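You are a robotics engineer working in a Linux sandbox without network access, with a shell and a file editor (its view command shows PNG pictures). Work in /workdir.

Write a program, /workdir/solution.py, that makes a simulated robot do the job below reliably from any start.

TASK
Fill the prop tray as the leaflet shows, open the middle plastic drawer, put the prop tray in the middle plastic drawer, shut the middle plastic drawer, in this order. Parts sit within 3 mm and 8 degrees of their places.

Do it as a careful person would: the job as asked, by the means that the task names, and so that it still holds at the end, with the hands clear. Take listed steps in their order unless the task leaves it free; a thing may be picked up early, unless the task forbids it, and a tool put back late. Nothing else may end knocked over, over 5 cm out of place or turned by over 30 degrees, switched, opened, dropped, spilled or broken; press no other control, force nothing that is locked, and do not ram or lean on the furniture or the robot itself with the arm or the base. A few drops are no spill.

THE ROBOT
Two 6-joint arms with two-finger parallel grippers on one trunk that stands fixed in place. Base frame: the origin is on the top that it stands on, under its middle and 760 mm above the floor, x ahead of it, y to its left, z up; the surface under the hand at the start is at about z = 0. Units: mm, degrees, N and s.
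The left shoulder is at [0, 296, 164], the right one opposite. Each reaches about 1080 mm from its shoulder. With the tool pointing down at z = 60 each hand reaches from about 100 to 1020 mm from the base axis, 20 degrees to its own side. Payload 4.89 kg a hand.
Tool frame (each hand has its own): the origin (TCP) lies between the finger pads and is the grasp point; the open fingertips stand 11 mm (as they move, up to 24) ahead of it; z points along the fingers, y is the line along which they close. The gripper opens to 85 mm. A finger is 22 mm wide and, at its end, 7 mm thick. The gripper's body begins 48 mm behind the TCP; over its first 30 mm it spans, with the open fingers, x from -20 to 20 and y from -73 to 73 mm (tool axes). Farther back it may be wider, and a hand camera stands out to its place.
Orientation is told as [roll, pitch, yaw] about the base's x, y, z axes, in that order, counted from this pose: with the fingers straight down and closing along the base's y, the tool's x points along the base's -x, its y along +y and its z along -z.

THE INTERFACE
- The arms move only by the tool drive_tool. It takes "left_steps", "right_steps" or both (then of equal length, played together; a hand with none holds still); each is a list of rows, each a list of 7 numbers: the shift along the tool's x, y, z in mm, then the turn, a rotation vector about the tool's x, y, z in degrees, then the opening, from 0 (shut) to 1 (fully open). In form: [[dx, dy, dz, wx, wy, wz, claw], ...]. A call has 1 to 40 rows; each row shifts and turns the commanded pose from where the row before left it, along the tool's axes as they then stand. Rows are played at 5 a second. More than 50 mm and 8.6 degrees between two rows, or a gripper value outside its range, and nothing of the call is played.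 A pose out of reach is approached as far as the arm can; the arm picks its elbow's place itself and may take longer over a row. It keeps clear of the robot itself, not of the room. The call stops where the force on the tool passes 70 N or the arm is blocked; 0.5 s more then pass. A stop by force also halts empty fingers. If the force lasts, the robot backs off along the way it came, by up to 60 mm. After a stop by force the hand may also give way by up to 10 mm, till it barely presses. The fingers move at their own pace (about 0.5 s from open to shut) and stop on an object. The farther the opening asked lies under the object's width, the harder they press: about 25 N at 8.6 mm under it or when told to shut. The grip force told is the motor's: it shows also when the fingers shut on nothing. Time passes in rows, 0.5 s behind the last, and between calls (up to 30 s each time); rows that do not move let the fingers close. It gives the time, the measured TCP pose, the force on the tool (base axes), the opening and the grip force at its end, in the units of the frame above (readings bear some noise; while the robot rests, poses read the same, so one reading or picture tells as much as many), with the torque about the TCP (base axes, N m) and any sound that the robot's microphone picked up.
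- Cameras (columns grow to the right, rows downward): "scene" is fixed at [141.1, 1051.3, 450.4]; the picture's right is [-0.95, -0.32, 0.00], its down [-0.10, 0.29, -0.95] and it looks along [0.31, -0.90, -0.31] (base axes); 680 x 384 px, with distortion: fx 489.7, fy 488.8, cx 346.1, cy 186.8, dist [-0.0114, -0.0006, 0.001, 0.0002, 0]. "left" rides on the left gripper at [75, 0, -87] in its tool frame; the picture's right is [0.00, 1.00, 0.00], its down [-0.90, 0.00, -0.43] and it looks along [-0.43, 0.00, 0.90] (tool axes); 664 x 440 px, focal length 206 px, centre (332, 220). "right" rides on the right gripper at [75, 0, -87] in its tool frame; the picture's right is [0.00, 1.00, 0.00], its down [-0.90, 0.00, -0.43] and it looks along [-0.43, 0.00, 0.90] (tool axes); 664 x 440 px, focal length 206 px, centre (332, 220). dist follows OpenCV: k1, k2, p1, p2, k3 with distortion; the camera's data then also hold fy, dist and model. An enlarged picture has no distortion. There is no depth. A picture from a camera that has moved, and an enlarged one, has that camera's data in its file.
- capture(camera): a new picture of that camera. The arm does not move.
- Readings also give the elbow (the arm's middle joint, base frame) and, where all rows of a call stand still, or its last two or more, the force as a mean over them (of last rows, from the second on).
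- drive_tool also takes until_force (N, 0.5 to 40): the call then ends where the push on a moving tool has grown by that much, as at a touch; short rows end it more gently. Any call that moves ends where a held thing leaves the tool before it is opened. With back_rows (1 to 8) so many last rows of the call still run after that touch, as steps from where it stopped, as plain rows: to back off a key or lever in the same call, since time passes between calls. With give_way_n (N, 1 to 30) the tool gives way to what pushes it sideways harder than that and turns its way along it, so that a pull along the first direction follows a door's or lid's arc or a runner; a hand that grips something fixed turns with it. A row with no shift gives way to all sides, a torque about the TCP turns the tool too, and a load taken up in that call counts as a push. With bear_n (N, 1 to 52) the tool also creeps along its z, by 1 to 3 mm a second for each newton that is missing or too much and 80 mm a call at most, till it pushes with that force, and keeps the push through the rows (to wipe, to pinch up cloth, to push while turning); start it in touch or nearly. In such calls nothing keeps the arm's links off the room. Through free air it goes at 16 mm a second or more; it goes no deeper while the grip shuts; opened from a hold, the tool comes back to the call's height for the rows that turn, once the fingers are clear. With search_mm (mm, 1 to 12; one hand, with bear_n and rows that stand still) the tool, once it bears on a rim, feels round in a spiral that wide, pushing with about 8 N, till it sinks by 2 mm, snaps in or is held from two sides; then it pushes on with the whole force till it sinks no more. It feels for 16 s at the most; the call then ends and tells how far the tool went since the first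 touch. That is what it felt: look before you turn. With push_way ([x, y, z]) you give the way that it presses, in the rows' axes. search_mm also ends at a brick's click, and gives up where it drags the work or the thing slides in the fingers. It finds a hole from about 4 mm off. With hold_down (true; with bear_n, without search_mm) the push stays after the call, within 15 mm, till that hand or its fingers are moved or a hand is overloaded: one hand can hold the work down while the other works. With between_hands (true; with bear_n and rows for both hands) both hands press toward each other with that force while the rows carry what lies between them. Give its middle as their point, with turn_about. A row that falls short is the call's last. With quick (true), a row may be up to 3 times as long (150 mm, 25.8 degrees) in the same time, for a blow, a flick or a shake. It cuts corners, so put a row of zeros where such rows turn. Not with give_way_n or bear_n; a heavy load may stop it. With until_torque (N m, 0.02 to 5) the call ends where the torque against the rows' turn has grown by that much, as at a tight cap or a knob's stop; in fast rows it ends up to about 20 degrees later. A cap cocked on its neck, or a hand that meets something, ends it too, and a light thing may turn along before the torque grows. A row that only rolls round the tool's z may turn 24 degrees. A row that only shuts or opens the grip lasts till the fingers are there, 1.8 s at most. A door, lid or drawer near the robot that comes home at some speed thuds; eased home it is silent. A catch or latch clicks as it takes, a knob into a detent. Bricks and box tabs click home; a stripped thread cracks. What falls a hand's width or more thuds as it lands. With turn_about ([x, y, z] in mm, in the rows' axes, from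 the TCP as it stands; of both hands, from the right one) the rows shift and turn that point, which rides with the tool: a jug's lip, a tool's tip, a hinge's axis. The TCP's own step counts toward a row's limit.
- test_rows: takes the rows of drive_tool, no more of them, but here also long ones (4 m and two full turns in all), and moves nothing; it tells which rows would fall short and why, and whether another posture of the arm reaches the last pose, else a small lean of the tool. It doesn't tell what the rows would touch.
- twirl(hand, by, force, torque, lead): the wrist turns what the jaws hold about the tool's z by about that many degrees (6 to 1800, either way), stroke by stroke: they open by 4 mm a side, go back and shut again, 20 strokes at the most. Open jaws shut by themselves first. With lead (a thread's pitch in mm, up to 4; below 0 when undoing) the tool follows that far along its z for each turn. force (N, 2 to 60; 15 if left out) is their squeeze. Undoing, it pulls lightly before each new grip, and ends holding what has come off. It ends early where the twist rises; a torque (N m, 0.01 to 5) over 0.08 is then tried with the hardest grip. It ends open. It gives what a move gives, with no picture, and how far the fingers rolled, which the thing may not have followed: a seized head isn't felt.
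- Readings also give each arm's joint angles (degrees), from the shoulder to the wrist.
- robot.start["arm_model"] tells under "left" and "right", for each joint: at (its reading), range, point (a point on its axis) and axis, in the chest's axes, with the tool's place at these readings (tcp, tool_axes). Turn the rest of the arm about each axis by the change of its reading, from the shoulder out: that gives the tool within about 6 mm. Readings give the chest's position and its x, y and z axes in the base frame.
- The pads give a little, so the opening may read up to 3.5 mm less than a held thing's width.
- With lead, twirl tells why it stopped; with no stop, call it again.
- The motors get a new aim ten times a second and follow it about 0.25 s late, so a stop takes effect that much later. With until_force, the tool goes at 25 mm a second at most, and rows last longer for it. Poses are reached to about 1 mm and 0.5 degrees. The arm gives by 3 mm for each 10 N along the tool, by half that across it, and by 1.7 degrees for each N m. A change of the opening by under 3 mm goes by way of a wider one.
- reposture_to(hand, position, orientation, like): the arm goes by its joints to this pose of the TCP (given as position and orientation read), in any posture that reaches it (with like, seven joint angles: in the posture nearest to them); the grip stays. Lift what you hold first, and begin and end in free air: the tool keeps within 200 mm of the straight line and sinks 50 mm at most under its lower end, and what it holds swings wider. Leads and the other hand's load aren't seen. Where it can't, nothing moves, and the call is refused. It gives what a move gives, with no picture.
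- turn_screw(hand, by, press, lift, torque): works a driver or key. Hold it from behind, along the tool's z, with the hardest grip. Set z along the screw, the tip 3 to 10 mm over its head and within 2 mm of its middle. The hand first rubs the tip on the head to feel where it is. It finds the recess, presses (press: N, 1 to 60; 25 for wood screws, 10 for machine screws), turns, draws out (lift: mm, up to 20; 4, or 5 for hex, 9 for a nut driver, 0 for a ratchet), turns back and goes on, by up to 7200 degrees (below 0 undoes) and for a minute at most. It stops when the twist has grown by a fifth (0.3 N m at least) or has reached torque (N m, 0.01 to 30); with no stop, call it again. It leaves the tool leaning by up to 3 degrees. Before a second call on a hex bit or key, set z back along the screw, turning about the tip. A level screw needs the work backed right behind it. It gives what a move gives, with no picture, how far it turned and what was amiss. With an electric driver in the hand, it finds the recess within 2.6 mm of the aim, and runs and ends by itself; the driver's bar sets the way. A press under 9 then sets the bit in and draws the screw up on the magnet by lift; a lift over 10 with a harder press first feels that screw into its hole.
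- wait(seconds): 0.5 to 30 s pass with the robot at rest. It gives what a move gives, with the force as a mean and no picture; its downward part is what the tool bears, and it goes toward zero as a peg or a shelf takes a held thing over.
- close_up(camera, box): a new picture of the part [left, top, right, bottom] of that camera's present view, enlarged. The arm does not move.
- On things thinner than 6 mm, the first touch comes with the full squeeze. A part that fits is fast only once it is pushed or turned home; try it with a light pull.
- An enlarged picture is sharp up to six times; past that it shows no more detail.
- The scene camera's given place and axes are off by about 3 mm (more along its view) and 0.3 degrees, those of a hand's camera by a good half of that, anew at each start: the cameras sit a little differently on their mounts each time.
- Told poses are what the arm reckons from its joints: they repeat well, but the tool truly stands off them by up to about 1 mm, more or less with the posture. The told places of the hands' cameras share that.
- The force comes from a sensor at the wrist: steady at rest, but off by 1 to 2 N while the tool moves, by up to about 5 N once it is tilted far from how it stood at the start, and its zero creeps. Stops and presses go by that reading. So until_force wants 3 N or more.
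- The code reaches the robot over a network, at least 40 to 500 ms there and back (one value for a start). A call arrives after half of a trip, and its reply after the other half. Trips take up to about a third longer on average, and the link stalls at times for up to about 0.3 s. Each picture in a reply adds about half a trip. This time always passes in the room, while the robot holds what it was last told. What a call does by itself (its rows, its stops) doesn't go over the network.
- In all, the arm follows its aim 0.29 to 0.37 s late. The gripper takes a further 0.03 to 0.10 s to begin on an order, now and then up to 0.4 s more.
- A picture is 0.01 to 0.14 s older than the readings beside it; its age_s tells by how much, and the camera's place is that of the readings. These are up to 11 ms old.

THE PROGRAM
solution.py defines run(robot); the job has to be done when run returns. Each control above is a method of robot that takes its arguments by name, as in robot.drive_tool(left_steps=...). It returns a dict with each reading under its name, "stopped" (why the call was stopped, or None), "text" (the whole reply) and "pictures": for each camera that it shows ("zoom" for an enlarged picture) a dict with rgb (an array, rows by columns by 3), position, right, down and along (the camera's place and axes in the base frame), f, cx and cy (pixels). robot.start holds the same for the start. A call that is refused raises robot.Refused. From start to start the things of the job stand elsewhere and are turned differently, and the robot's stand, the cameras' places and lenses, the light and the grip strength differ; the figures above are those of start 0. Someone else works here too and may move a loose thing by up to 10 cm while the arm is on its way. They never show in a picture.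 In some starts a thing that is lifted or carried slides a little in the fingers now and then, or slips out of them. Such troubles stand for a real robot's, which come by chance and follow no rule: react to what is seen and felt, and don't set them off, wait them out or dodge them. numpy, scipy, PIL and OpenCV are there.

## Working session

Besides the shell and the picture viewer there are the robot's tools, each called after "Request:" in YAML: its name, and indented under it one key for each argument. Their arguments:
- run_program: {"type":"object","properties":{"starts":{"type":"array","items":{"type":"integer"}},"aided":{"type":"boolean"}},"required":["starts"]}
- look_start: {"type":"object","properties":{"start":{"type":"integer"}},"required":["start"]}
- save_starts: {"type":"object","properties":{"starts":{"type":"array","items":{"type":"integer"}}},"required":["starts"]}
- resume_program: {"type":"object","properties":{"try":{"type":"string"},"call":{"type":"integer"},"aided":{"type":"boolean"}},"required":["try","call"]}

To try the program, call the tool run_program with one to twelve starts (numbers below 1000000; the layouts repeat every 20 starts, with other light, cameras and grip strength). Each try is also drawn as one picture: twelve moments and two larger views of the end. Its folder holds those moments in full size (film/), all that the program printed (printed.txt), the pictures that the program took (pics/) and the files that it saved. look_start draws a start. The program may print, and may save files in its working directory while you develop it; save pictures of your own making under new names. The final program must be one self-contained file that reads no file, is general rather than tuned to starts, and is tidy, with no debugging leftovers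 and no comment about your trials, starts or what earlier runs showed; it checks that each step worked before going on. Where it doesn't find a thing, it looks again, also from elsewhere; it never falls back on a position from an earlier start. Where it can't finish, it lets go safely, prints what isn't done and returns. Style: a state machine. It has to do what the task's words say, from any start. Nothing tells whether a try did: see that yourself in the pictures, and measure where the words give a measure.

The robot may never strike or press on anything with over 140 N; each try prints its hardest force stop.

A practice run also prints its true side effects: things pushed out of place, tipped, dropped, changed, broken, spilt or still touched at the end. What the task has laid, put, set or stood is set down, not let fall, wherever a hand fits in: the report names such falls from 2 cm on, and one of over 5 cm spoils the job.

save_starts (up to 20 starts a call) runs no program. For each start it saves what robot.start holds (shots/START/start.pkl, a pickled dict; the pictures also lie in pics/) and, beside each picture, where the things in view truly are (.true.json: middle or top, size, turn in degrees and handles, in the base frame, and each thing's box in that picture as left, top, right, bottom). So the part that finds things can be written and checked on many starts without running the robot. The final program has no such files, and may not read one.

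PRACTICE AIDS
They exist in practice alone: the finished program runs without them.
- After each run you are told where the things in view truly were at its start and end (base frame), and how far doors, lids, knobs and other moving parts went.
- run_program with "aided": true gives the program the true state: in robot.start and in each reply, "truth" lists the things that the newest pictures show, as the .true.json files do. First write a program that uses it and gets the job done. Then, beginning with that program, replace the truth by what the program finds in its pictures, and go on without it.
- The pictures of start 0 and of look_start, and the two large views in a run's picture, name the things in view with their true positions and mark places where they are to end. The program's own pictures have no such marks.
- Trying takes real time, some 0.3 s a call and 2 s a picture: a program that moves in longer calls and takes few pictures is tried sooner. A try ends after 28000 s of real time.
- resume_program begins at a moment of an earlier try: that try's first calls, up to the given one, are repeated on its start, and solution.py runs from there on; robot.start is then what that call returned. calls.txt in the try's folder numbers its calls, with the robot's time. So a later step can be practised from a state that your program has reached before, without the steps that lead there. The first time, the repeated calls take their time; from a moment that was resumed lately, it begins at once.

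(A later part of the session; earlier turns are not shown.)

```bash
cd /workdir && cat src/50_job.py
```

```text
# ---------------------------------------------------------------- the job

CELL_WIDTH = 54.6                 # between two dividers
TRAVEL = 205.0                    # how far the drawer is pulled out
PULL_POINT = shift(-2, 0, 185.7)  # in the cabinet's frame, with the drawer shut
PUSH_POINT = shift(-5, 0, 179)    # likewise
TRAY_STOWED = shift(120, 0, 122)  # likewise
TRAY_TAB = shift(23, 0, 30)       # where the fingertips end when they hold the tray

REST = {"left": flat(380, 430, 0, 400) @ DOWN, "right": flat(400, -380, 0, 400) @ DOWN}
LOOKOUTS = (((340, 240, 0), (560, 215, 0)),  # rounds of x, y to the hand's own side, and twist
            ((420, 130, -45), (620, 300, 40)),
            ((400, 420, 45), (660, 110, -70)))
PATIENCE = 60  # states that may pass without progress


class State(Enum):
    SURVEY = auto()
    INSPECT = auto()
    PICK = auto()
    PLACE = auto()
    ADJUST = auto()
    OPEN = auto()
    STOW = auto()
    SHUT = auto()
    RECOVER = auto()
    SEARCH = auto()
    SLIDE_CLEAR = auto()
    HAND_OVER = auto()
    SET_ASIDE = auto()
    WITHDRAW = auto()
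    END = auto()


@dataclass
class Grasp:
    hand: str
    kind: Kind
    thing: np.ndarray     # the thing's pose before it is taken
    tool: np.ndarray      # the tool's pose in the thing's frame
    width: float          # the thing's width between the fingers
    gap: float            # their opening on the way in
    direct: bool = False  # whether the thing can go to its place in this grasp

    @property
    def load(self):
        """The thing as balls in the tool's frame."""
        radius = max(self.kind.size[1:]) / 2
        reach = max(self.kind.size[0] / 2 - radius + 5, 0)
        return moved(inverse(self.tool), balls(box(np.linspace(-reach, reach, 5), (0,), (0,)), radius))


def bounds(kind, pose, margin):
    return apply(pose, block(*(np.array(kind.size) + 2 * margin)))


def nearest_turn(kind, pose, like):
    """Of the poses in which a thing looks the same, the one that is turned most like another."""
    return pose @ turn(z=round(yaw_of(inverse(pose) @ like) / kind.period) * kind.period)


def width_across(kind, spin):
    return kind.size[0] if spin % 180 == 90 else kind.width


def tool_on(kind, spin, slide=0.0, pitch=0.0, roll=0.0, higher=0.0):
    """A tool's pose in the frame of the thing that it holds."""
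    return (shift(kind.grip_x + slide, 0, higher) @ turn(z=spin) @ turn(x=roll) @ turn(y=pitch) @ DOWN
            @ shift(z=-kind.grip_z - tip_reach(width_across(kind, spin))))


def tips_on(kind, tool):
    """The tool at the height at which its shut fingertips lie on top of the thing."""
    return at_height(tool, kind.size[2] / 2 + tip_reach(0))


def holds_on(kind):
    """The ways to hold a thing, the plainest first: pitch, roll, spin, slide along it and extra height."""
    if kind in STRIPS:
        end = kind.size[0] / 2 - 11
        slides = (20, -20, end, -end) if kind is TOPPLED[SHORT] else (0, end / 2, -end / 2, end, -end)
        return itertools.product((0,), (0,), (0, 180), slides, (0,))
    return itertools.product((0, -20, 20, -35, 35, -50, 50), (0, -15, 15, -30, 30),
                             range(0, 360, {POD: 30, BAR: 90}.get(kind, 180)),
                             (0, -16, 16) if kind is BAR else (0,), (0,) if kind is BAR else (0, 6))


def backed_off(pose, height=100.0):
    """The pose on the tool's own axis from which it comes in."""
    return pose @ shift(z=min((height - pose[2, 3]) / min(pose[2, 2], -0.3), 0))


def finger_skin(gap):
    """Points on the outside of the fingers and their links, in the tool's frame."""
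    half, tip = gap / 2, tip_reach(gap)
    side = np.vstack([box((-12, 0, 12), (half + 3, half + 9), (tip,)), box((-11, 11), (half + 15,), (tip - 9, tip - 26)),
                      box((-14, 0, 14), (half + 22, half + 34), (tip - 41,)), box((-12, 12), (half + 40,), (tip - 54,))])
    return np.vstack([side, side * (1, -1, 1)])


class Job:
    """The state machine.  Each state is a method that returns the next state, or raises Trouble."""

    def __init__(self, robot):
        self.rig, self.scene = Rig(robot), Scene()
        self.hand = "right"  # the hand at work
        self.place = None    # the place that is being filled
        self.grasp = None    # how its part is held
        self.lost = {}       # kind: the spot near which a part has gone astray
        self.stray = None    # the form and pose of such a part, once it is found
        self.missed = []     # tool poses at which a grasp has failed
        self.nudges = dict.fromkeys(LEAFLET, 0)
        self.visits = dict.fromkeys(State, 0)  # since the last progress
        self.stowed = self.shut = False

    def run(self, state=State.SURVEY):
        steps = {State.SURVEY: self.survey, State.INSPECT: self.inspect, State.PICK: self.pick,
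                 State.PLACE: self.put_in_place, State.ADJUST: self.adjust, State.OPEN: self.open_drawer,
                 State.STOW: self.stow, State.SHUT: self.shut_drawer, State.RECOVER: self.recover,
                 State.SEARCH: self.search, State.SLIDE_CLEAR: self.slide_clear, State.HAND_OVER: self.hand_over,
                 State.SET_ASIDE: self.set_aside, State.WITHDRAW: self.withdraw}
        progress = 0
        while state is not State.END:
            if len(self.scene.filled) + self.stowed > progress:
                progress, self.visits = len(self.scene.filled) + self.stowed, dict.fromkeys(State, 0)
            if sum(self.visits.values()) > PATIENCE:
                state = State.WITHDRAW
            self.visits[state] += 1
            print("   state", state.name)
            try:
                state = steps[state]()
            except (Trouble, self.rig.robot.Refused) as trouble:
                print(f"{state.name}: {trouble}")
                state = State.END if state is State.WITHDRAW else State.RECOVER
        self.report()

    def report(self):
        filled = self.scene.filled
        undone = [f"the {place.kind.name} is not in its place" for place in LEAFLET
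                  if place not in filled or length(filled[place][:2, 3]) > 3 or abs(yaw_of(filled[place])) > 8]
        if not self.stowed:
            undone.append("the tray is not in the drawer")
        if self.scene.drawer_out and not self.shut:
            undone.append("the drawer is not shut")
        print("Not done: " + "; ".join(undone) if undone else "The job is done.")

    # ---- moving about

    def room(self, hand, gap=None, load=NO_LOAD, without=(), other_at=None):
        rig, other = self.rig, OTHER[hand]
        pose = rig.pose(other) if other_at is None else other_at
        posture = rig.arms[other].posture(pose)
        other_arm = np.vstack([moved(pose, hand_balls(rig.gap(other))), posture[0] if posture else NO_LOAD])
        solids = [solid for name, solid in self.scene.furniture().items() if name not in without]
        return Room(rig.arms[hand], other_arm, solids, rig.gap(hand) if gap is None else gap, load)

    def free_room(self, hand, gap, **options):
        """The room that a hand has once the other one rests."""
        return self.room(hand, gap, other_at=REST[OTHER[hand]], **options)

    def can_bring(self, hand, goal, gap=FULL_GAP):
        return self.free_room(hand, gap).route(self.rig.pose(hand), goal) is not None

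    def travel(self, hand, goal, load=NO_LOAD):
        floor = 340.0 if self.scene.cabinet is None or self.scene.leaflet is None else CLUTTER_TOP
        path = self.room(hand, load=load).route(self.rig.aim[hand], goal, floor)
        if path is None:
            raise Trouble(f"no way for the {hand} hand")
        self.expect_free(self.rig.follow(hand, path))

    def park(self, hand):
        if apart(self.rig.pose(hand), REST[hand]) > 10:
            self.travel(hand, REST[hand])

    def bring(self, hand, goal, gap=FULL_GAP):
        """Take an empty hand to a pose, with the other one out of its way."""
        self.park(OTHER[hand])
        self.hand = hand
        if self.rig.opening[hand] != gap:
            self.rig.grip(hand, gap)
        self.travel(hand, goal)

    def hover(self, points, twists):
        """Bring a camera over the first point that there is room for, with the TCP at that height."""
        for point, hand, twist in itertools.product(points, (self.hand, OTHER[self.hand]), twists):
            pose = shift(*point) @ turn(z=twist) @ shift(MOUNT[0, 3]) @ DOWN
            if self.free_room(hand, FULL_GAP).allows([pose]) and self.can_bring(hand, pose):
                return self.bring(hand, pose)
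        raise Trouble("no camera can be brought to look")

    @staticmethod
    def expect_free(stopped):
        if stopped:
            raise Trouble(stopped)

    def expect_held(self):
        if not self.rig.holds(self.hand):
            raise Trouble(f"the {self.grasp.kind.name} has slipped out")

    def feel_to(self, goal, step=5.0, force=5.0):
        """Move in a straight line where nothing should be in the way."""
        self.expect_free(self.rig.move(self.hand, goal, step, until_force=force))

    def come_down(self, pose, heights):
        """Go down to a pose in stages: each makes up for what the arm lagged behind in the one before."""
        for height in heights:
            self.feel_to(shift(z=height) @ pose)

    def touch_down(self, pose, force=3.0):
        """Lower the fingertips until they press on something.  Returns how far over the pose they meet it."""
        rig, hand = self.rig, self.hand
        if not (rig.move(hand, shift(z=4) @ pose, 5, until_force=max(force, 5))
                or rig.move(hand, shift(z=-4 - force / 2) @ pose, 0.6, until_force=force)):
            raise Trouble("nothing is felt under the fingertips")
        return (rig.pose(hand) - pose)[2, 3]

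    def set_down(self, pose):
        """Lower what is held the last bit, until it rests; ease the grip, let go and draw back."""
        rig, hand = self.rig, self.hand
        if rig.move(hand, shift(z=0.3) @ pose, 1.2, until_force=3):
            rig.move(hand, shift(z=0.8) @ rig.aim[hand])
        print("   set", (rig.pose(hand) - pose)[:3, 3])
        if rig.opening[hand] < rig.gap(hand) - 8:
            rig.grip(hand, rig.gap(hand) - 3.5)
        self.let_go(3.3)

    def let_go(self, wider):
        rig, hand = self.rig, self.hand
        rig.grip(hand, max(rig.gap(hand) + wider, 12))
        self.grasp = None
        self.expect_free(rig.move(hand, rig.aim[hand] @ shift(z=-50), 7))

    def drag(self, start, end):
        """Slide a flat thing along under the shut fingertips, where they cannot get round it."""
        rig, hand = self.rig, self.hand
        self.bring(hand, start @ shift(z=-60), 0)
        if self.touch_down(start) > 4:
            raise Trouble("something is in the way of the fingertips")
        rig.move(hand, at_height(end, rig.aim[hand][2, 3] - 1), 1 + apart(start, end) / 25, until_force=12)
        self.expect_free(rig.move(hand, shift(z=6) @ rig.aim[hand], 2))
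        self.expect_free(rig.move(hand, rig.aim[hand] @ shift(z=-55)))

    # ---- looking round

    def survey(self):
        """Look over the whole table; where that has not helped, also from elsewhere."""
        scene, rounds, views = self.scene, self.visits[State.SURVEY], []
        for hand in sorted(HANDS, key=lambda hand: abs(self.rig.pose(hand)[1, 3])):
            self.park(hand)
        for hand, (x, y, twist) in itertools.product(HANDS, LOOKOUTS[0] + LOOKOUTS[1 + rounds % 2] * (rounds > 1)):
            self.bring(hand, flat(x, SIDE[hand] * y, SIDE[hand] * twist, 400) @ DOWN)
            views.append(self.rig.look(hand))
        scene.views = views
        if scene.cabinet is None or scene.leaflet is None:
            scene.cabinet, scene.leaflet = find_cabinet(views), find_leaflet(views)
            if scene.cabinet is None or scene.leaflet is None:
                raise Trouble("the cabinet or the leaflet is not to be seen")
            scene.cabinet = find_cabinet([*views, self.look_down_front()])
        rack, tray = find_rack(views), find_tray(views, scene.tray if scene.filled else None)
        if rack is None or tray is None or scene.cabinet is None:
            raise Trouble("the rack, the tray or the cabinet is not to be seen")
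        scene.rack, scene.tray = rack, tray
        wanted = {place.kind for place in LEAFLET if place not in scene.filled}
        screens = [*scene.screens(), apply(tray, box((-106, 106), (-88, 88), (0, 45)))]
        scene.stock = {kind: find_toys(views, kind, screens) for kind in wanted if kind not in DIVIDERS}
        if wanted.intersection(DIVIDERS):
            self.hover([rack[:3, 3] + 300 * UP], (0, 45, -45))
            found = find_dividers(self.rig.look(self.hand, apply(rack, box((-75, 75), (-70, 70), (0, 35)))), rack)
            scene.stock.update({kind: [pose for other, pose in found if other is kind] for kind in DIVIDERS})
        return State.INSPECT

    def look_down_front(self):
        self.hover(apply(self.scene.cabinet, [(HANDLE[:, 0].min(), 0, 375)]),
                   yaw_of(self.scene.cabinet) + np.array([0, 30, -30, 60, -60, 180]))
        return self.rig.look(self.hand)

    def locate_cabinet(self):
        scene = self.scene
        drawer = apply(scene.cabinet, box((-scene.drawer_out, 20), (-122, 122), (184,)))
        fit = fit_outline([self.look_down_front()], CABINET_BODY, "white", scene.cabinet, reach=25,
                          hidden=[drawer] if scene.drawer_out > 15 else [])
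        print("   cabinet", np.round([*(inverse(scene.cabinet) @ fit.pose)[:2, 3], yaw_of(inverse(scene.cabinet) @ fit.pose), fit.support], 2))
        if fit.support < 0.45:
            raise Trouble("the cabinet is not made out")
        scene.cabinet = fit.pose

    def over_tray(self, twist):
        """The tool's pose from which its camera sees the whole rim."""
        return shift(*self.scene.tray[:3, 3]) @ turn(z=twist) @ shift(45, 0, 160) @ DOWN

    def tall_toys(self, tray):
        return [apply(tray @ place.pose, 1.1 * place.kind.points)
                for place in (*self.scene.filled, self.place) if place.kind.size[2] > 35]

    def locate_tray(self, hidden=()):
        """Look at the tray from over it, and follow it if it has been moved."""
        scene = self.scene
        for _ in range(3):
            view = self.rig.look(self.hand, apply(scene.tray, box((-115, 115), (-97, 97), (0, 30))))
            fit = fit_tray([view], scene.tray, [*hidden, *self.tall_toys(scene.tray), apply(scene.cabinet, TOP_HANDLE)])
            print("   tray", np.round([*(inverse(scene.tray) @ fit.pose)[:2, 3], yaw_of(inverse(scene.tray) @ fit.pose), fit.support, fit.seen], 2))
            if fit.support > 0.55:
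                scene.tray = fit.pose
                return view
            found = None if self.stowed else find_tray([self.rig.look(self.hand)], scene.tray)
            if found is None:
                break
            scene.tray = found
            self.travel(self.hand, self.over_tray(lean_and_twist(self.rig.pose(self.hand))[1]))
< truncated lines 310-553 >
...ct_free(rig.move(hand, shift(z=4) @ start, 2))
        self.come_down(end, (4,))
        self.set_down(end)
        return State.INSPECT

    # ---- the drawer

    def drawer_tool(self, point, reach, gap, twists):
        """A hand that can go with this point of the drawer all the way, and its pose with the drawer shut."""
        options = []
        for hand in HANDS:
            room = self.free_room(hand, gap, without=("handle", "drawer"))
            for slope, skew, twist in itertools.product((20, 30, 40, 50), range(-40, 41, 10), twists):
                tool = point @ turn(y=slope) @ turn(z=skew) @ turn(y=-90) @ DOWN @ turn(z=twist) @ shift(z=-reach)
                least = min(room.clearance(self.scene.cabinet @ shift(-out) @ tool @ shift(z=-back))
                            for out, back in ((5, 0), (0, 40), (70, 0), (140, 0), (TRAVEL, 0), (TRAVEL, 40)))
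                if least > 4:
                    options.append((2 * slope + abs(skew) - min(least, 20), hand, tool))
        if not options:
            raise Trouble("the drawer is out of reach")
        return min(options, key=lambda option: option[0])[1:]

    def open_drawer(self):
        rig = self.rig
        self.locate_cabinet()
        hand, tool = self.drawer_tool(PULL_POINT, 17, 38, (90, -90))
        start = self.scene.cabinet @ shift(-self.scene.drawer_out) @ tool
        self.bring(hand, start @ shift(z=-40), 38)
        self.feel_to(start)
        rig.grip(hand, 0)
        stopped = "the fingers did not close on the drawer's handle alone"
        if 3 < rig.gap(hand) < 15:
            stopped = rig.glide(hand, [self.scene.cabinet @ shift(-TRAVEL, 0, -0.5) @ tool], 5, until_force=15)
            self.scene.drawer_out = max(0, -(inverse(self.scene.cabinet) @ rig.pose(hand) @ inverse(tool))[0, 3])
        rig.grip(hand, 38)
        self.expect_free(rig.move(hand, rig.aim[hand] @ shift(z=-40)) or stopped)
        return State.STOW

    def locate_drawer(self):
        """Look into the open drawer.  Returns where it stands."""
        drawer = self.scene.cabinet @ shift(-self.scene.drawer_out)
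        self.hover(apply(drawer, (35, 0, 330)), yaw_of(drawer) + np.array([0, 30, -30]))
        fit = fit_outline([self.rig.look(self.hand)], (DRAWER_RIM, HANDLE), "pale", drawer, reach=20,
                          hidden=[apply(self.scene.cabinet, box((-25, 330), (-135, 135), (0, 287)))])
        print("   drawer", np.round([*(inverse(drawer) @ fit.pose)[:2, 3], yaw_of(inverse(drawer) @ fit.pose), fit.support], 2))
        self.scene.drawer_out = -(inverse(self.scene.cabinet) @ fit.pose)[0, 3] if fit.support > 0.5 else self.handle_out()
        if self.scene.drawer_out < TRAVEL - 10 or fit.support <= 0.5:
            raise Trouble("the drawer is not open")
        return fit.pose

    def handle_out(self):
        """How far the middle handle stands out from the others, seen from straight over them."""
        self.locate_cabinet()
        view = self.rig.look(self.hand, apply(self.scene.cabinet, box((-self.scene.drawer_out - 50, 20), (-60, 60), (176,))))
        outs = np.arange(-10, self.scene.drawer_out + 40, 0.25)
        lines = apply(self.scene.cabinet, box(HANDLE[:, 0].min() - outs, (-4, 0, 4), (176,))).reshape(len(outs), 3, 3)
        plastic = np.median(view.sample(view.paint("pale"), view.project(lines)), axis=1) > 0.5
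        print("   handle out", outs[plastic.argmin()])
        return max(0.0, outs[plastic.argmin()])

    def stow(self):
        """Carry the tray into the drawer, if possible with the toys that roll at the front, within reach."""
        rig, scene, drawer = self.rig, self.scene, self.locate_drawer()
        body = balls(box(np.linspace(-92, 92, 7), np.linspace(-74, 74, 6), (15, 40)), 15)
        for spin, hand in itertools.product((90, -90), (self.hand, OTHER[self.hand])):
            tool = TRAY_TAB @ turn(z=spin) @ DOWN @ shift(z=-tip_reach(6))
            end = drawer @ TRAY_STOWED @ turn(z=-spin)
            above = shift(*-28 * drawer[:2, 0], 85) @ end
            lookout = self.over_tray(lean_and_twist(scene.tray @ tool)[1])
            room = self.free_room(hand, 6, load=moved(inverse(tool), body))
            route = room.route(shift(z=20) @ scene.tray @ tool, above @ tool)
            if (route and self.can_bring(hand, lookout)
                    and self.free_room(hand, 22, without=("drawer",)).allows([scene.tray @ tool, end @ tool], 3)):
                break
        else:
            raise Trouble("no hand can take the tray to the drawer")
        self.bring(hand, lookout)
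        planned = scene.tray
        self.locate_tray()
        if apart(planned, scene.tray) > 4 or askew(planned, scene.tray) > 2:
            return State.INSPECT
        rig.opening[hand] = 20
        self.expect_free(rig.move(hand, shift(z=40) @ scene.tray @ tool, 12))
        self.come_down(scene.tray @ tool, (15, 0))
        rig.grip(hand, 0)
        if not 3 < rig.gap(hand) < 10:
            raise Trouble("the fingers did not close on the tray's tab")
        self.carry_tray([shift(z=20) @ rig.aim[hand], *route], end)
        return State.INSPECT

    def carry_tray(self, route, end):
        """Take the tray along a route and set it down at the end pose, or back where it stood if it meets something."""
        rig, scene, hand = self.rig, self.scene, self.hand
        tool = inverse(scene.tray) @ rig.pose(hand)
        stopped = rig.glide(hand, route, 5)
        if not stopped:
            carried = rig.pose(hand) @ inverse(tool)
            fit = fit_tray([rig.look(hand)], carried, self.tall_toys(carried), (0.5, 3, 8, 3, 0, 0.5))
            print("   carried", np.round([*(inverse(carried) @ fit.pose)[:3, 3], *rotation_of(inverse(carried) @ fit.pose), fit.support, fit.seen], 2))
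            if fit.support > 0.7:
                tool = inverse(fit.pose) @ rig.pose(hand)
            route.append(shift(z=72) @ end @ tool)
            stopped = rig.glide(hand, [route[-1], shift(z=18) @ end @ tool], 5, until_force=5)
        if stopped and rig.holds(hand):
            rig.glide(hand, route[np.argmin([apart(pose, rig.pose(hand)) for pose in route])::-1], 5)
        elif length((rig.pose(hand) - end @ tool)[:2, 3]) < 35:
            scene.tray, self.stowed = end, True
        if rig.holds(hand):
            rig.move(hand, shift(z=-5) @ scene.tray @ tool, 1, until_force=4)
        print("   stowed", (inverse(end @ tool) @ rig.pose(hand))[:3, 3])
        self.let_go(12)
        self.expect_free(stopped)

    def shut_drawer(self):
        """Push the drawer home with shut fingers, so slowly that nothing in it rolls."""
        rig = self.rig
        hand, tool = self.drawer_tool(PUSH_POINT, tip_reach(0), 0, (0, 90, -90, 180))
        self.bring(hand, self.scene.cabinet @ shift(-self.scene.drawer_out) @ tool @ shift(z=-40), 0)
        for out, step in ((max(self.scene.drawer_out - 8, 14), 2), (14, 4), (0.5 - 1.5 * min(self.visits[State.SHUT], 3), 1)):
            stopped = rig.glide(hand, [self.scene.cabinet @ shift(-out) @ tool], step, until_force=8)
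            if stopped:
                break
        self.scene.drawer_out = max(0, -(inverse(self.scene.cabinet) @ rig.pose(hand) @ inverse(tool))[0, 3])
        print("   pushed", (inverse(self.scene.cabinet) @ rig.pose(hand) @ inverse(tool))[:3, 3])
        self.expect_free(rig.move(hand, rig.pose(hand) @ shift(z=-50)))
        self.scene.drawer_out = self.handle_out()
        if self.scene.drawer_out > 3:
            raise Trouble("the drawer is not shut")
        self.shut = True
        return State.WITHDRAW

    # ---- when things go wrong, and the end

    def recover(self):
        """Get the hand clear, and choose where to take up the job again."""
        rig, hand = self.rig, self.hand
        if self.grasp is not None:
            if rig.holds(hand):
                self.expect_free(rig.move(hand, backed_off(rig.pose(hand), 110), 6))
                return State.SET_ASIDE
            self.lost[self.place.kind], self.grasp = rig.pose(hand)[:3, 3], None
        self.stray = None
        rig.grip(hand, max(rig.gap(hand) + 4, 8))
        rig.move(hand, backed_off(rig.pose(hand) @ shift(z=-40 * (rig.pose(hand)[2, 3] < 250))), until_force=15)
        if self.stowed:
            return State.SHUT if self.visits[State.SHUT] or self.visits[State.RECOVER] > 2 else State.INSPECT
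        return State.SEARCH if self.place and self.place.kind in self.lost else State.SURVEY

    def search(self):
        """Look from three sides for a part that has fallen or lies amiss."""
        scene, kind, views = self.scene, self.place.kind, []
        spot = shift(*self.lost.pop(kind)[:2])
        twist = lean_and_twist(self.rig.pose(self.hand))[1]
        for bearing in 40 * self.visits[State.SEARCH] + np.array([0, 120, 240]):
            self.hover(apply(spot @ turn(z=bearing), box((70,), (0,), (200, 290, 380))),
                       twist + np.array([0, 60, -60, 120, -120, 180]))
            views.append(self.rig.look(self.hand, apply(spot, upright((0, 170)))))
        screens = [*scene.screens(), *scene.settled_parts(), *(apply(pose, kind.points) for pose in scene.spares),
                   apply(scene.tray, TAB_BODY)]
        self.stray = find_stray(views, kind, spot[:3, 3], screens)
        return State.PICK if self.stray else State.SURVEY

    def slide_clear(self):
        """Slide a flat part to where the fingers can get round it."""
        (kind, thing), scene = self.stray, self.scene
        self.lost[self.place.kind] = thing[:3, 3]
        fittings, (x, y, _) = scene.fittings(), np.array(kind.size) / 2
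        edge = balls(frame((-x, x), (-y, y), 0, 13), 0)
        tools = [tips_on(kind, flat(along * x, across * y, spin) @ DOWN) for across, along, spin
                 in itertools.product((0, 0.6, -0.6), (0, 0.4, -0.4, 0.8, -0.8), (0, 180, 90, 270))]
        for far, bearing in itertools.product((20, 35, 55, 80, 110), yaw_of(thing) + np.arange(0, 360, 30)):
            way = [thing, *straight(thing, shift(*apply(turn(z=bearing), (far, 0, 0))) @ thing, 5)]
            if (leeway(fittings, edge, way) < min(leeway(fittings, edge, way[:1]), 1) - 1
                    or scene.crowding(apply(way[-1], edge[:, :3]), bounds(kind, thing, 4)) > 2
                    or not any(cost < 190 for cost, _ in self.grasps(kind, way[-1]))):
                continue
            for tool, hand in itertools.product(tools, (self.hand, OTHER[self.hand])):
                poses = [pose @ tool for pose in way]
                if (leeway(fittings, hand_balls(0), poses) > 1.5 and self.free_room(hand, 0).allows(poses)
                        and all(apart(poses[0], old) > 4 for old in self.missed)
                        and self.can_bring(hand, poses[0] @ shift(z=-60), 0)):
                    print("   slide", far, round(bearing), np.round(tool[:2, 3]))
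                    self.missed.append(poses[0])
                    self.hand = hand
                    self.drag(poses[0], poses[-1])
                    return State.SEARCH
        raise Trouble(f"the {kind.name} cannot be got at")

    def meetings(self):
        """Poses in which one hand shows a toppled divider to the other, with the grasp in which that one takes it."""
        grasp, kind, taker = self.grasp, self.place.kind, OTHER[self.hand]
        for x, y, yaw, flip, spin in itertools.product((400, 330, 470), (0, -80, 80), (0, 25, -25), (0, 180), (0, 180)):
            shown = flat(x, y, yaw + 90 - 90 * SIDE[self.hand], 150) @ turn(x=-45)
            pose, thing = shown @ turn(z=flip) @ grasp.tool, shown @ turn(x=90)
            held_at = (inverse(thing) @ pose)[0, 3]
            yield pose, Grasp(taker, kind, thing, tool_on(kind, spin, held_at - np.copysign(48, held_at)), 3, 24)

    def hand_over(self):
        """Pass a divider that is held by its edges to the other hand, which takes it by its faces."""
        rig, giver, load = self.rig, self.hand, self.grasp.load
        for pose, grasp in self.meetings():
            end, room = grasp.thing @ grasp.tool, self.room(grasp.hand, grasp.gap, other_at=pose)
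            if (self.free_room(grasp.hand, grasp.gap).allows([end])
                    and self.room(giver, load=load).allows([pose, pose @ shift(z=-90)])
                    and self.room(giver, load=load).route(rig.aim[giver], pose)
                    and room.route(rig.aim[grasp.hand], end @ shift(z=-80))):
                break
        else:
            raise Trouble("the hands cannot meet")
        self.travel(giver, pose, load)
        rig.grip(grasp.hand, grasp.gap)
        self.travel(grasp.hand, end @ shift(z=-80))
        stopped = rig.move(grasp.hand, end, 5, until_force=5)
        if not stopped:
            rig.grip(grasp.hand, 0)
        if rig.holds(grasp.hand) and rig.gap(grasp.hand) < 6:
            self.hand, self.grasp = grasp.hand, grasp
        idle = OTHER[self.hand]
        rig.grip(idle, 32)
        self.expect_free(rig.move(idle, rig.aim[idle] @ shift(z=-90), 10))
        self.park(idle)
        if self.hand == giver:
            raise Trouble("the other hand did not get the divider")
        return State.SET_ASIDE

    def set_aside(self):
        """Lay a part that is held awkwardly on a free spot, from where it can be taken properly."""
        grasp, kind = self.grasp, self.grasp.kind
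        room = self.free_room(self.hand, grasp.width + 10, load=grasp.load)
        rooms = [self.free_room(hand, kind.width + 20) for hand in HANDS]
        proper = [(other, tool) for other in rooms for tool in (tool_on(kind, 0), tool_on(kind, 180))
                  if self.placings(other, tool)]
        spots = self.scene.free_spots(max(kind.size[0] / 2 + 15, 60), self.rig.pose(self.hand)[:3, 3])
        for spot, extra in itertools.product(spots, (0, 45, -45, 90, -90)):
            thing = flat(*spot[:2], yaw_of(grasp.thing) + extra, kind.size[2] / 2)
            pose = thing @ grasp.tool
            if (room.allows([pose, shift(z=75) @ pose], 25)
                    and any(other.allows([thing @ tool, shift(z=110) @ thing @ tool], 25) for other, tool in proper)
                    and room.route(self.rig.aim[self.hand], shift(z=75) @ pose)):
                self.travel(self.hand, shift(z=75) @ pose, grasp.load)
                self.come_down(pose, (12,))
                self.set_down(shift(z=-4) @ pose if kind in STRIPS else pose)
                self.stray = kind, thing
                return State.PICK
        raise Trouble(f"no free spot for the {kind.name}")

    def withdraw(self):
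        """Put down what may still be held, and take the hands away."""
        if self.rig.holds(self.hand):
            self.rig.move(self.hand, at_height(self.rig.aim[self.hand], 20), 4, until_force=4)
            self.let_go(8)
        for hand in (self.hand, OTHER[self.hand]):
            self.park(hand)
        return State.END


def run(robot):
    Job(robot).run()
```

```bash
cd /workdir && sed -n 308,556p src/50_job.py
```

```text
            scene.tray = found
            self.travel(self.hand, self.over_tray(lean_and_twist(self.rig.pose(self.hand))[1]))
        raise Trouble("the tray is not where it was")

    def go_over_tray(self):
        twist = yaw_of(self.scene.cabinet) if self.stowed else lean_and_twist(self.rig.pose(self.hand))[1]
        for hand, extra in itertools.product((self.hand, OTHER[self.hand]), (0, 180, 90, -90)):
            if self.can_bring(hand, self.over_tray(twist + extra)):
                return self.bring(hand, self.over_tray(twist + extra))
        raise Trouble("no camera can be brought over the tray")

    def inspect(self):
        """See how the parts lie in the tray, and choose what to do next."""
        scene = self.scene
        if scene.filled:
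            self.go_over_tray()
            view = self.locate_tray()
            for place in list(scene.filled):
                target = scene.tray @ place.pose
                if place.kind in DIVIDERS:
                    fit = fit_divider([view], place.kind, target, slack=(0.5, 3, 0, 0, 0, 2))
                else:
                    fit = fit_part([view], place.kind, target, reach=12,
                                   hidden=[apply(scene.tray, TAB_BODY), apply(scene.cabinet, TOP_HANDLE)])
                miss = inverse(target) @ fit.pose
                print("   sits", place.kind.name, np.round([*miss[:2, 3], yaw_of(miss), fit.support], 2))
                if fit.support > 0.45 and (place.kind not in DIVIDERS or length(miss[:2, 3]) < 2):
                    scene.filled[place] = miss
                elif not self.stowed and (place.kind not in DIVIDERS or place is self.place):
                    del scene.filled[place]
                    self.lost[place.kind] = target[:3, 3]
        for self.place in LEAFLET:
            if self.place not in scene.filled:
                return State.SEARCH if self.place.kind in self.lost else State.PICK
            miss, nudges = scene.filled[self.place], self.nudges[self.place]
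            allowed = 2.6 if scene.drawer_out or nudges > 2 else 1.8
            movable = self.place.kind not in DIVIDERS and nudges < 6 and not (
                self.stowed and (inverse(scene.cabinet) @ scene.tray @ self.place.pose)[0, 3] > -70)
            if movable and (length(miss[:2, 3]) > allowed or abs(yaw_of(miss)) > 2.5 * allowed):
                return State.ADJUST
        return State.SHUT if self.stowed else State.STOW if scene.drawer_out > TRAVEL - 10 else State.OPEN

    # ---- filling the tray

    def placings(self, room, tool):
        """The poses in the tray's frame in which a part that is held so can be put in its place."""
        poses = [self.place.pose @ turn(z=extra) for extra in range(0, 360, max(self.place.kind.period, 30))]
        ends = [(pose, self.scene.tray @ pose @ tool) for pose in poses if abs((pose @ tool)[0, 0]) > 0.95]
        return [pose for pose, end in ends if room.allows([end, backed_off(end)], 0)]

    def way_to_tray(self, grasp, start):
        """The shortest route over the tray with a part, and its pose in the tray; None if there is none."""
        room = self.free_room(grasp.hand, grasp.width, load=grasp.load)
        for extra in (0, 30, -30):
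            ways = [(room.route(start, self.over_tray(lean_and_twist(self.scene.tray @ pose @ grasp.tool)[1] + extra)),
                     pose) for pose in self.placings(room, grasp.tool)]
            if any(route for route, _ in ways):
                return min((way for way in ways if way[0]), key=lambda way: len(way[0]))
        return None

    def grasps(self, kind, thing):
        """Ways to take a thing, each with its cost."""
        room_for = functools.cache(self.free_room)
        fittings = [solid for solid in self.scene.fittings() if solid.distances(thing[None, :3, 3])[0] > 0]
        taken = apply(thing, 1.1 * kind.points)
        for (pitch, roll, spin, slide, higher), play in itertools.product(holds_on(kind), (20, 10, 6)):
            tool, width = tool_on(kind, spin, slide, pitch, roll, higher), width_across(kind, spin)
            pose, gap = thing @ tool, width + play
            hands = [hand for hand in HANDS if room_for(hand, gap).allows([pose], 5, 0)
                     and room_for(hand, FULL_GAP).allows([backed_off(pose), backed_off(pose, 140)], 5)]
            if not hands or (aside := leeway(fittings, hand_balls(gap), [pose, pose @ shift(z=-10)])) < 0.5:
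                continue
            again = sum(apart(pose, old) < 6 and askew(pose, old) < 12 for old in self.missed)
            cost = (25 * self.scene.crowding(apply(pose, finger_skin(gap)), taken) + 150 * again + 20 - play
                    + abs(pitch) + 2 * abs(roll) + abs(slide) + 5 * higher + 15 * max(0, 3 - aside))
            for hand in hands:
                room = room_for(hand, gap)
                direct = kind is self.place.kind and pitch == roll == slide == 0 and bool(self.placings(room, tool))
                yield (cost + 100 * (not direct) + 2 * max(0, 25 - room.clearance(pose)) + 8 * (hand != self.hand)
                       + abs(length(pose[:2, 3] - room.arm.base[:2]) - 480) / 20,
                       Grasp(hand, kind, thing, tool, width, gap, direct))

    def choose_grasp(self, parts):
        """The best way to take any of these parts (form and pose), or None."""
        options = []
        for rank, (kind, thing) in enumerate(parts):
            spare = any(apart(thing, pose) < 30 for pose in self.scene.spares)
            for cost, grasp in self.grasps(kind, thing):
                if grasp.tool[2, 2] > -0.99 and any(option[0] < 100 for option in options):
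                    break
                options.append((cost + 15 * rank + 1000 * spare, grasp))
        for cost, grasp in sorted(options, key=lambda option: option[0])[:40]:
            pose = grasp.thing @ grasp.tool
            if self.can_bring(grasp.hand, backed_off(pose)) and (
                    not grasp.direct or self.way_to_tray(grasp, backed_off(pose, 110))):
                print("   grasp", grasp.kind.name, grasp.hand, round(cost), grasp.direct, grasp.gap, np.round(grasp.thing[:3, 3]), np.round(grasp.tool[:3, 3]))
                return grasp
        return None

    def sight(self, kind, thing):
        """Where the thing under the hand is now, or None."""
        view, screens = self.rig.look(self.hand, bounds(kind, thing, 20)), self.scene.screens()
        near = [] if self.stray or kind in STRIPS else [
            pose for pose in find_toys([view], kind, screens) if apart(pose, thing) < 60]
        if kind in DIVIDERS:
            fit = fit_divider([view], kind, thing, reach=6)
        else:
            fit = fit_part([view], kind, near[0] if near else thing, hidden=screens[:2])
        print("   sight", np.round([*(inverse(thing) @ fit.pose)[:2, 3], yaw_of(inverse(thing) @ fit.pose), fit.support], 2))
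        return nearest_turn(kind, fit.pose, thing) if near or fit.support > 0.65 else None

    def pick(self):
        rig, scene = self.rig, self.scene
        stock = scene.stock.setdefault(self.place.kind, [])
        grasp = self.choose_grasp([self.stray] if self.stray else [(self.place.kind, pose) for pose in stock])
        if grasp is None:
            if self.stray:
                return State.SLIDE_CLEAR
            raise Trouble(f"no {self.place.kind.name} is in sight and in reach")
        hand, kind = grasp.hand, grasp.kind
        stock[:] = [pose for pose in stock if apart(pose, grasp.thing) > 10]
        if kind not in STRIPS:
            scene.spares += stock
        self.bring(hand, backed_off(grasp.thing @ grasp.tool))
        thing = self.sight(kind, grasp.thing)
        if thing is not None and max(apart(thing, grasp.thing), askew(thing, grasp.thing)) > 8:
            self.stray = kind, thing
            return State.PICK
        self.missed.append(grasp.thing @ grasp.tool)
        self.lost[self.place.kind], self.stray = grasp.thing[:3, 3], None
        if thing is None:
            raise Trouble(f"the {kind.name} is not where it was")
        pose = thing @ grasp.tool
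        rig.opening[hand] = grasp.gap
        self.expect_free(rig.move(hand, backed_off(pose, 90), 3))
        if kind in TOPPLED.values():
            thing = shift(z=self.touch_down(pose) + 0.4) @ thing
            rig.move(hand, thing @ grasp.tool)
        else:
            self.feel_to(pose)
        rig.grip(hand, 0)
        if not max(grasp.width - 6, 1.5) < rig.gap(hand) < grasp.width + 5:
            raise Trouble(f"the fingers did not close on the {kind.name}")
        self.grasp = replace(grasp, thing=thing, tool=inverse(thing) @ rig.pose(hand))
        self.missed.pop()
        del self.lost[self.place.kind]
        self.expect_free(rig.move(hand, shift(z=12) @ pose, 6))
        self.expect_free(rig.move(hand, backed_off(shift(z=12) @ pose, 110)))
        self.expect_held()
        return State.PLACE if grasp.direct else State.SET_ASIDE if kind is self.place.kind else State.HAND_OVER

    def tool_in_part(self):
        """Look how the part sits in the fingers now.  Returns the tool's pose in its frame."""
        rig, kind, tool = self.rig, self.grasp.kind, self.grasp.tool
        view = rig.look(self.hand, bounds(kind, rig.pose(self.hand) @ inverse(tool), 12))
        thing = view.tool @ inverse(tool)
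        if kind in DIVIDERS:
            fit = fit_outline([view], kind.hulls, "redness", thing, (10, 0.3, 0, 0, 0, 0.3), 5, within=0.6)
        else:
            fit = fit_part([view], kind, thing, (4, 1, 1, 0, 1, 4))
        print("   held", kind.name, np.round([*(inverse(thing) @ fit.pose)[:3, 3], *rotation_of(inverse(thing) @ fit.pose), fit.support, fit.seen], 2))
        slide = inverse(thing) @ fit.pose if fit.support > 0.6 else np.eye(4)
        if abs(slide[2, 3]) < 3.5:
            slide = shift(*tool[:3, 0] * (tool[:3, 0] @ slide[:3, 3])) @ turn(z=yaw_of(slide))
        return inverse(slide) @ tool

    def put_in_place(self):
        grasp, kind, rig, hand, scene = self.grasp, self.grasp.kind, self.rig, self.hand, self.scene
        way = self.way_to_tray(grasp, rig.aim[hand])
        if way is None:
            raise Trouble(f"no way to the tray with the {kind.name}")
        route, place = way
        self.expect_free(rig.follow(hand, route))
        self.locate_tray([bounds(kind, rig.pose(hand) @ inverse(grasp.tool), 3)])
        self.expect_free(rig.move(hand, shift(z=62) @ scene.tray @ place @ grasp.tool))
        self.expect_held()
        tool = self.tool_in_part()
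        if kind in DIVIDERS:
            self.slot_in(scene.tray @ place, tool)
        else:
            pose = self.clear_of_dividers(scene.tray @ place @ shift(-kind.settle) @ tool, rig.gap(hand) + 3.3)
            self.come_down(pose, (26, 9))
            self.set_down(pose)
        scene.filled[self.place] = np.eye(4)
        return State.INSPECT

    def clear_of_dividers(self, pose, gap):
        """The pose, raised until the sloping backs of fingers that are so far apart keep off the dividers."""
        lowest = self.scene.tray[2, 3] + 24.8 - 1.27 * max(0, (CELL_WIDTH - gap) / 2 - 8.2)
        return shift(z=max(0, lowest + tip_reach(self.place.kind.width) - pose[2, 3])) @ pose

    def slot_in(self, target, tool):
        """Dip one end of a divider into its slot, slide it against the wall, level it and push it home."""
        rig, hand = self.rig, self.hand
        way = np.sign(tool[0, 0])
        corner = shift(way * self.grasp.kind.size[0] / 2, 0, -10)
        dip = way * np.degrees(7 / self.grasp.kind.size[0])

        def pose(back, height, lean, aside=0.0):
            return target @ corner @ shift(-way * back, aside, height) @ turn(y=lean) @ inverse(corner) @ tool

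        self.come_down(pose(2, 0, dip), (45, 33))
        for aside in (0, 1.3, -1.3):
            self.feel_to(pose(2, 24, dip, aside), force=10)
            if not rig.move(hand, pose(2, 15, dip, aside), 2, until_force=4):
                break
        else:
            raise Trouble("the divider does not find its slot")
        self.expect_free(rig.move(hand, pose(0.7, 14.7, dip, aside), 1))
        self.expect_free(rig.move(hand, pose(-0.5, 14.4, dip, aside), 1))
        self.feel_to(pose(-0.8, 8, dip, aside), 1.5, 5)
        rig.move(hand, pose(-0.3, -2, 0, aside), 1.2, until_force=6)
        depth = (rig.pose(hand) - pose(0, 0, 0))[2, 3]
        print("   depth", round(depth, 2), aside)
        if depth > 8:
            raise Trouble("the divider does not go into its slots")
        self.let_go(10)
        if abs(depth) > 1.2:  # it may have slid in the fingers
            top = target @ tips_on(self.place.kind, tool)
            rig.grip(hand, 0)
            depth = self.touch_down(top, 8)
            print("   tamped", round(depth, 2))
            self.expect_free(rig.move(hand, shift(z=50) @ top))
            if depth > 1.5:
                self.lost[self.place.kind] = target[:3, 3]
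                raise Trouble("the divider does not go home")

    def adjust(self):
        """Take hold of a toy that lies off its place, and shift it there."""
        rig, hand, kind = self.rig, self.hand, self.place.kind
        self.nudges[self.place] += 1
        target, miss = self.scene.tray @ self.place.pose, self.scene.filled[self.place]
        print(f"ADJUST: {kind.name}", np.round([*miss[:2, 3], yaw_of(miss)], 1))
        tools = sorted((tool_on(kind, spin) for spin in (0, 180)), key=lambda tool: askew(target @ tool, rig.pose(hand)))
        gap = kind.width + 6
        tool = next((tool for tool in tools if self.can_bring(hand, shift(z=62) @ target @ tool, gap)), tools[0])
        if kind is BAR:
            top = tips_on(kind, tool)
            self.drag(target @ miss @ top, target @ top)
            return State.INSPECT
        start = self.clear_of_dividers(target @ miss @ tool, CELL_WIDTH)
        self.bring(hand, shift(z=62) @ start, gap)
        self.come_down(start, (26, 0))
        rig.grip(hand, kind.width - 5)
        end = at_height(target @ tool, start[2, 3])
        self.expect_free(rig.move(hand, shift(z=4) @ start, 2))
        self.come_down(end, (4,))
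        self.set_down(end)
        return State.INSPECT
```

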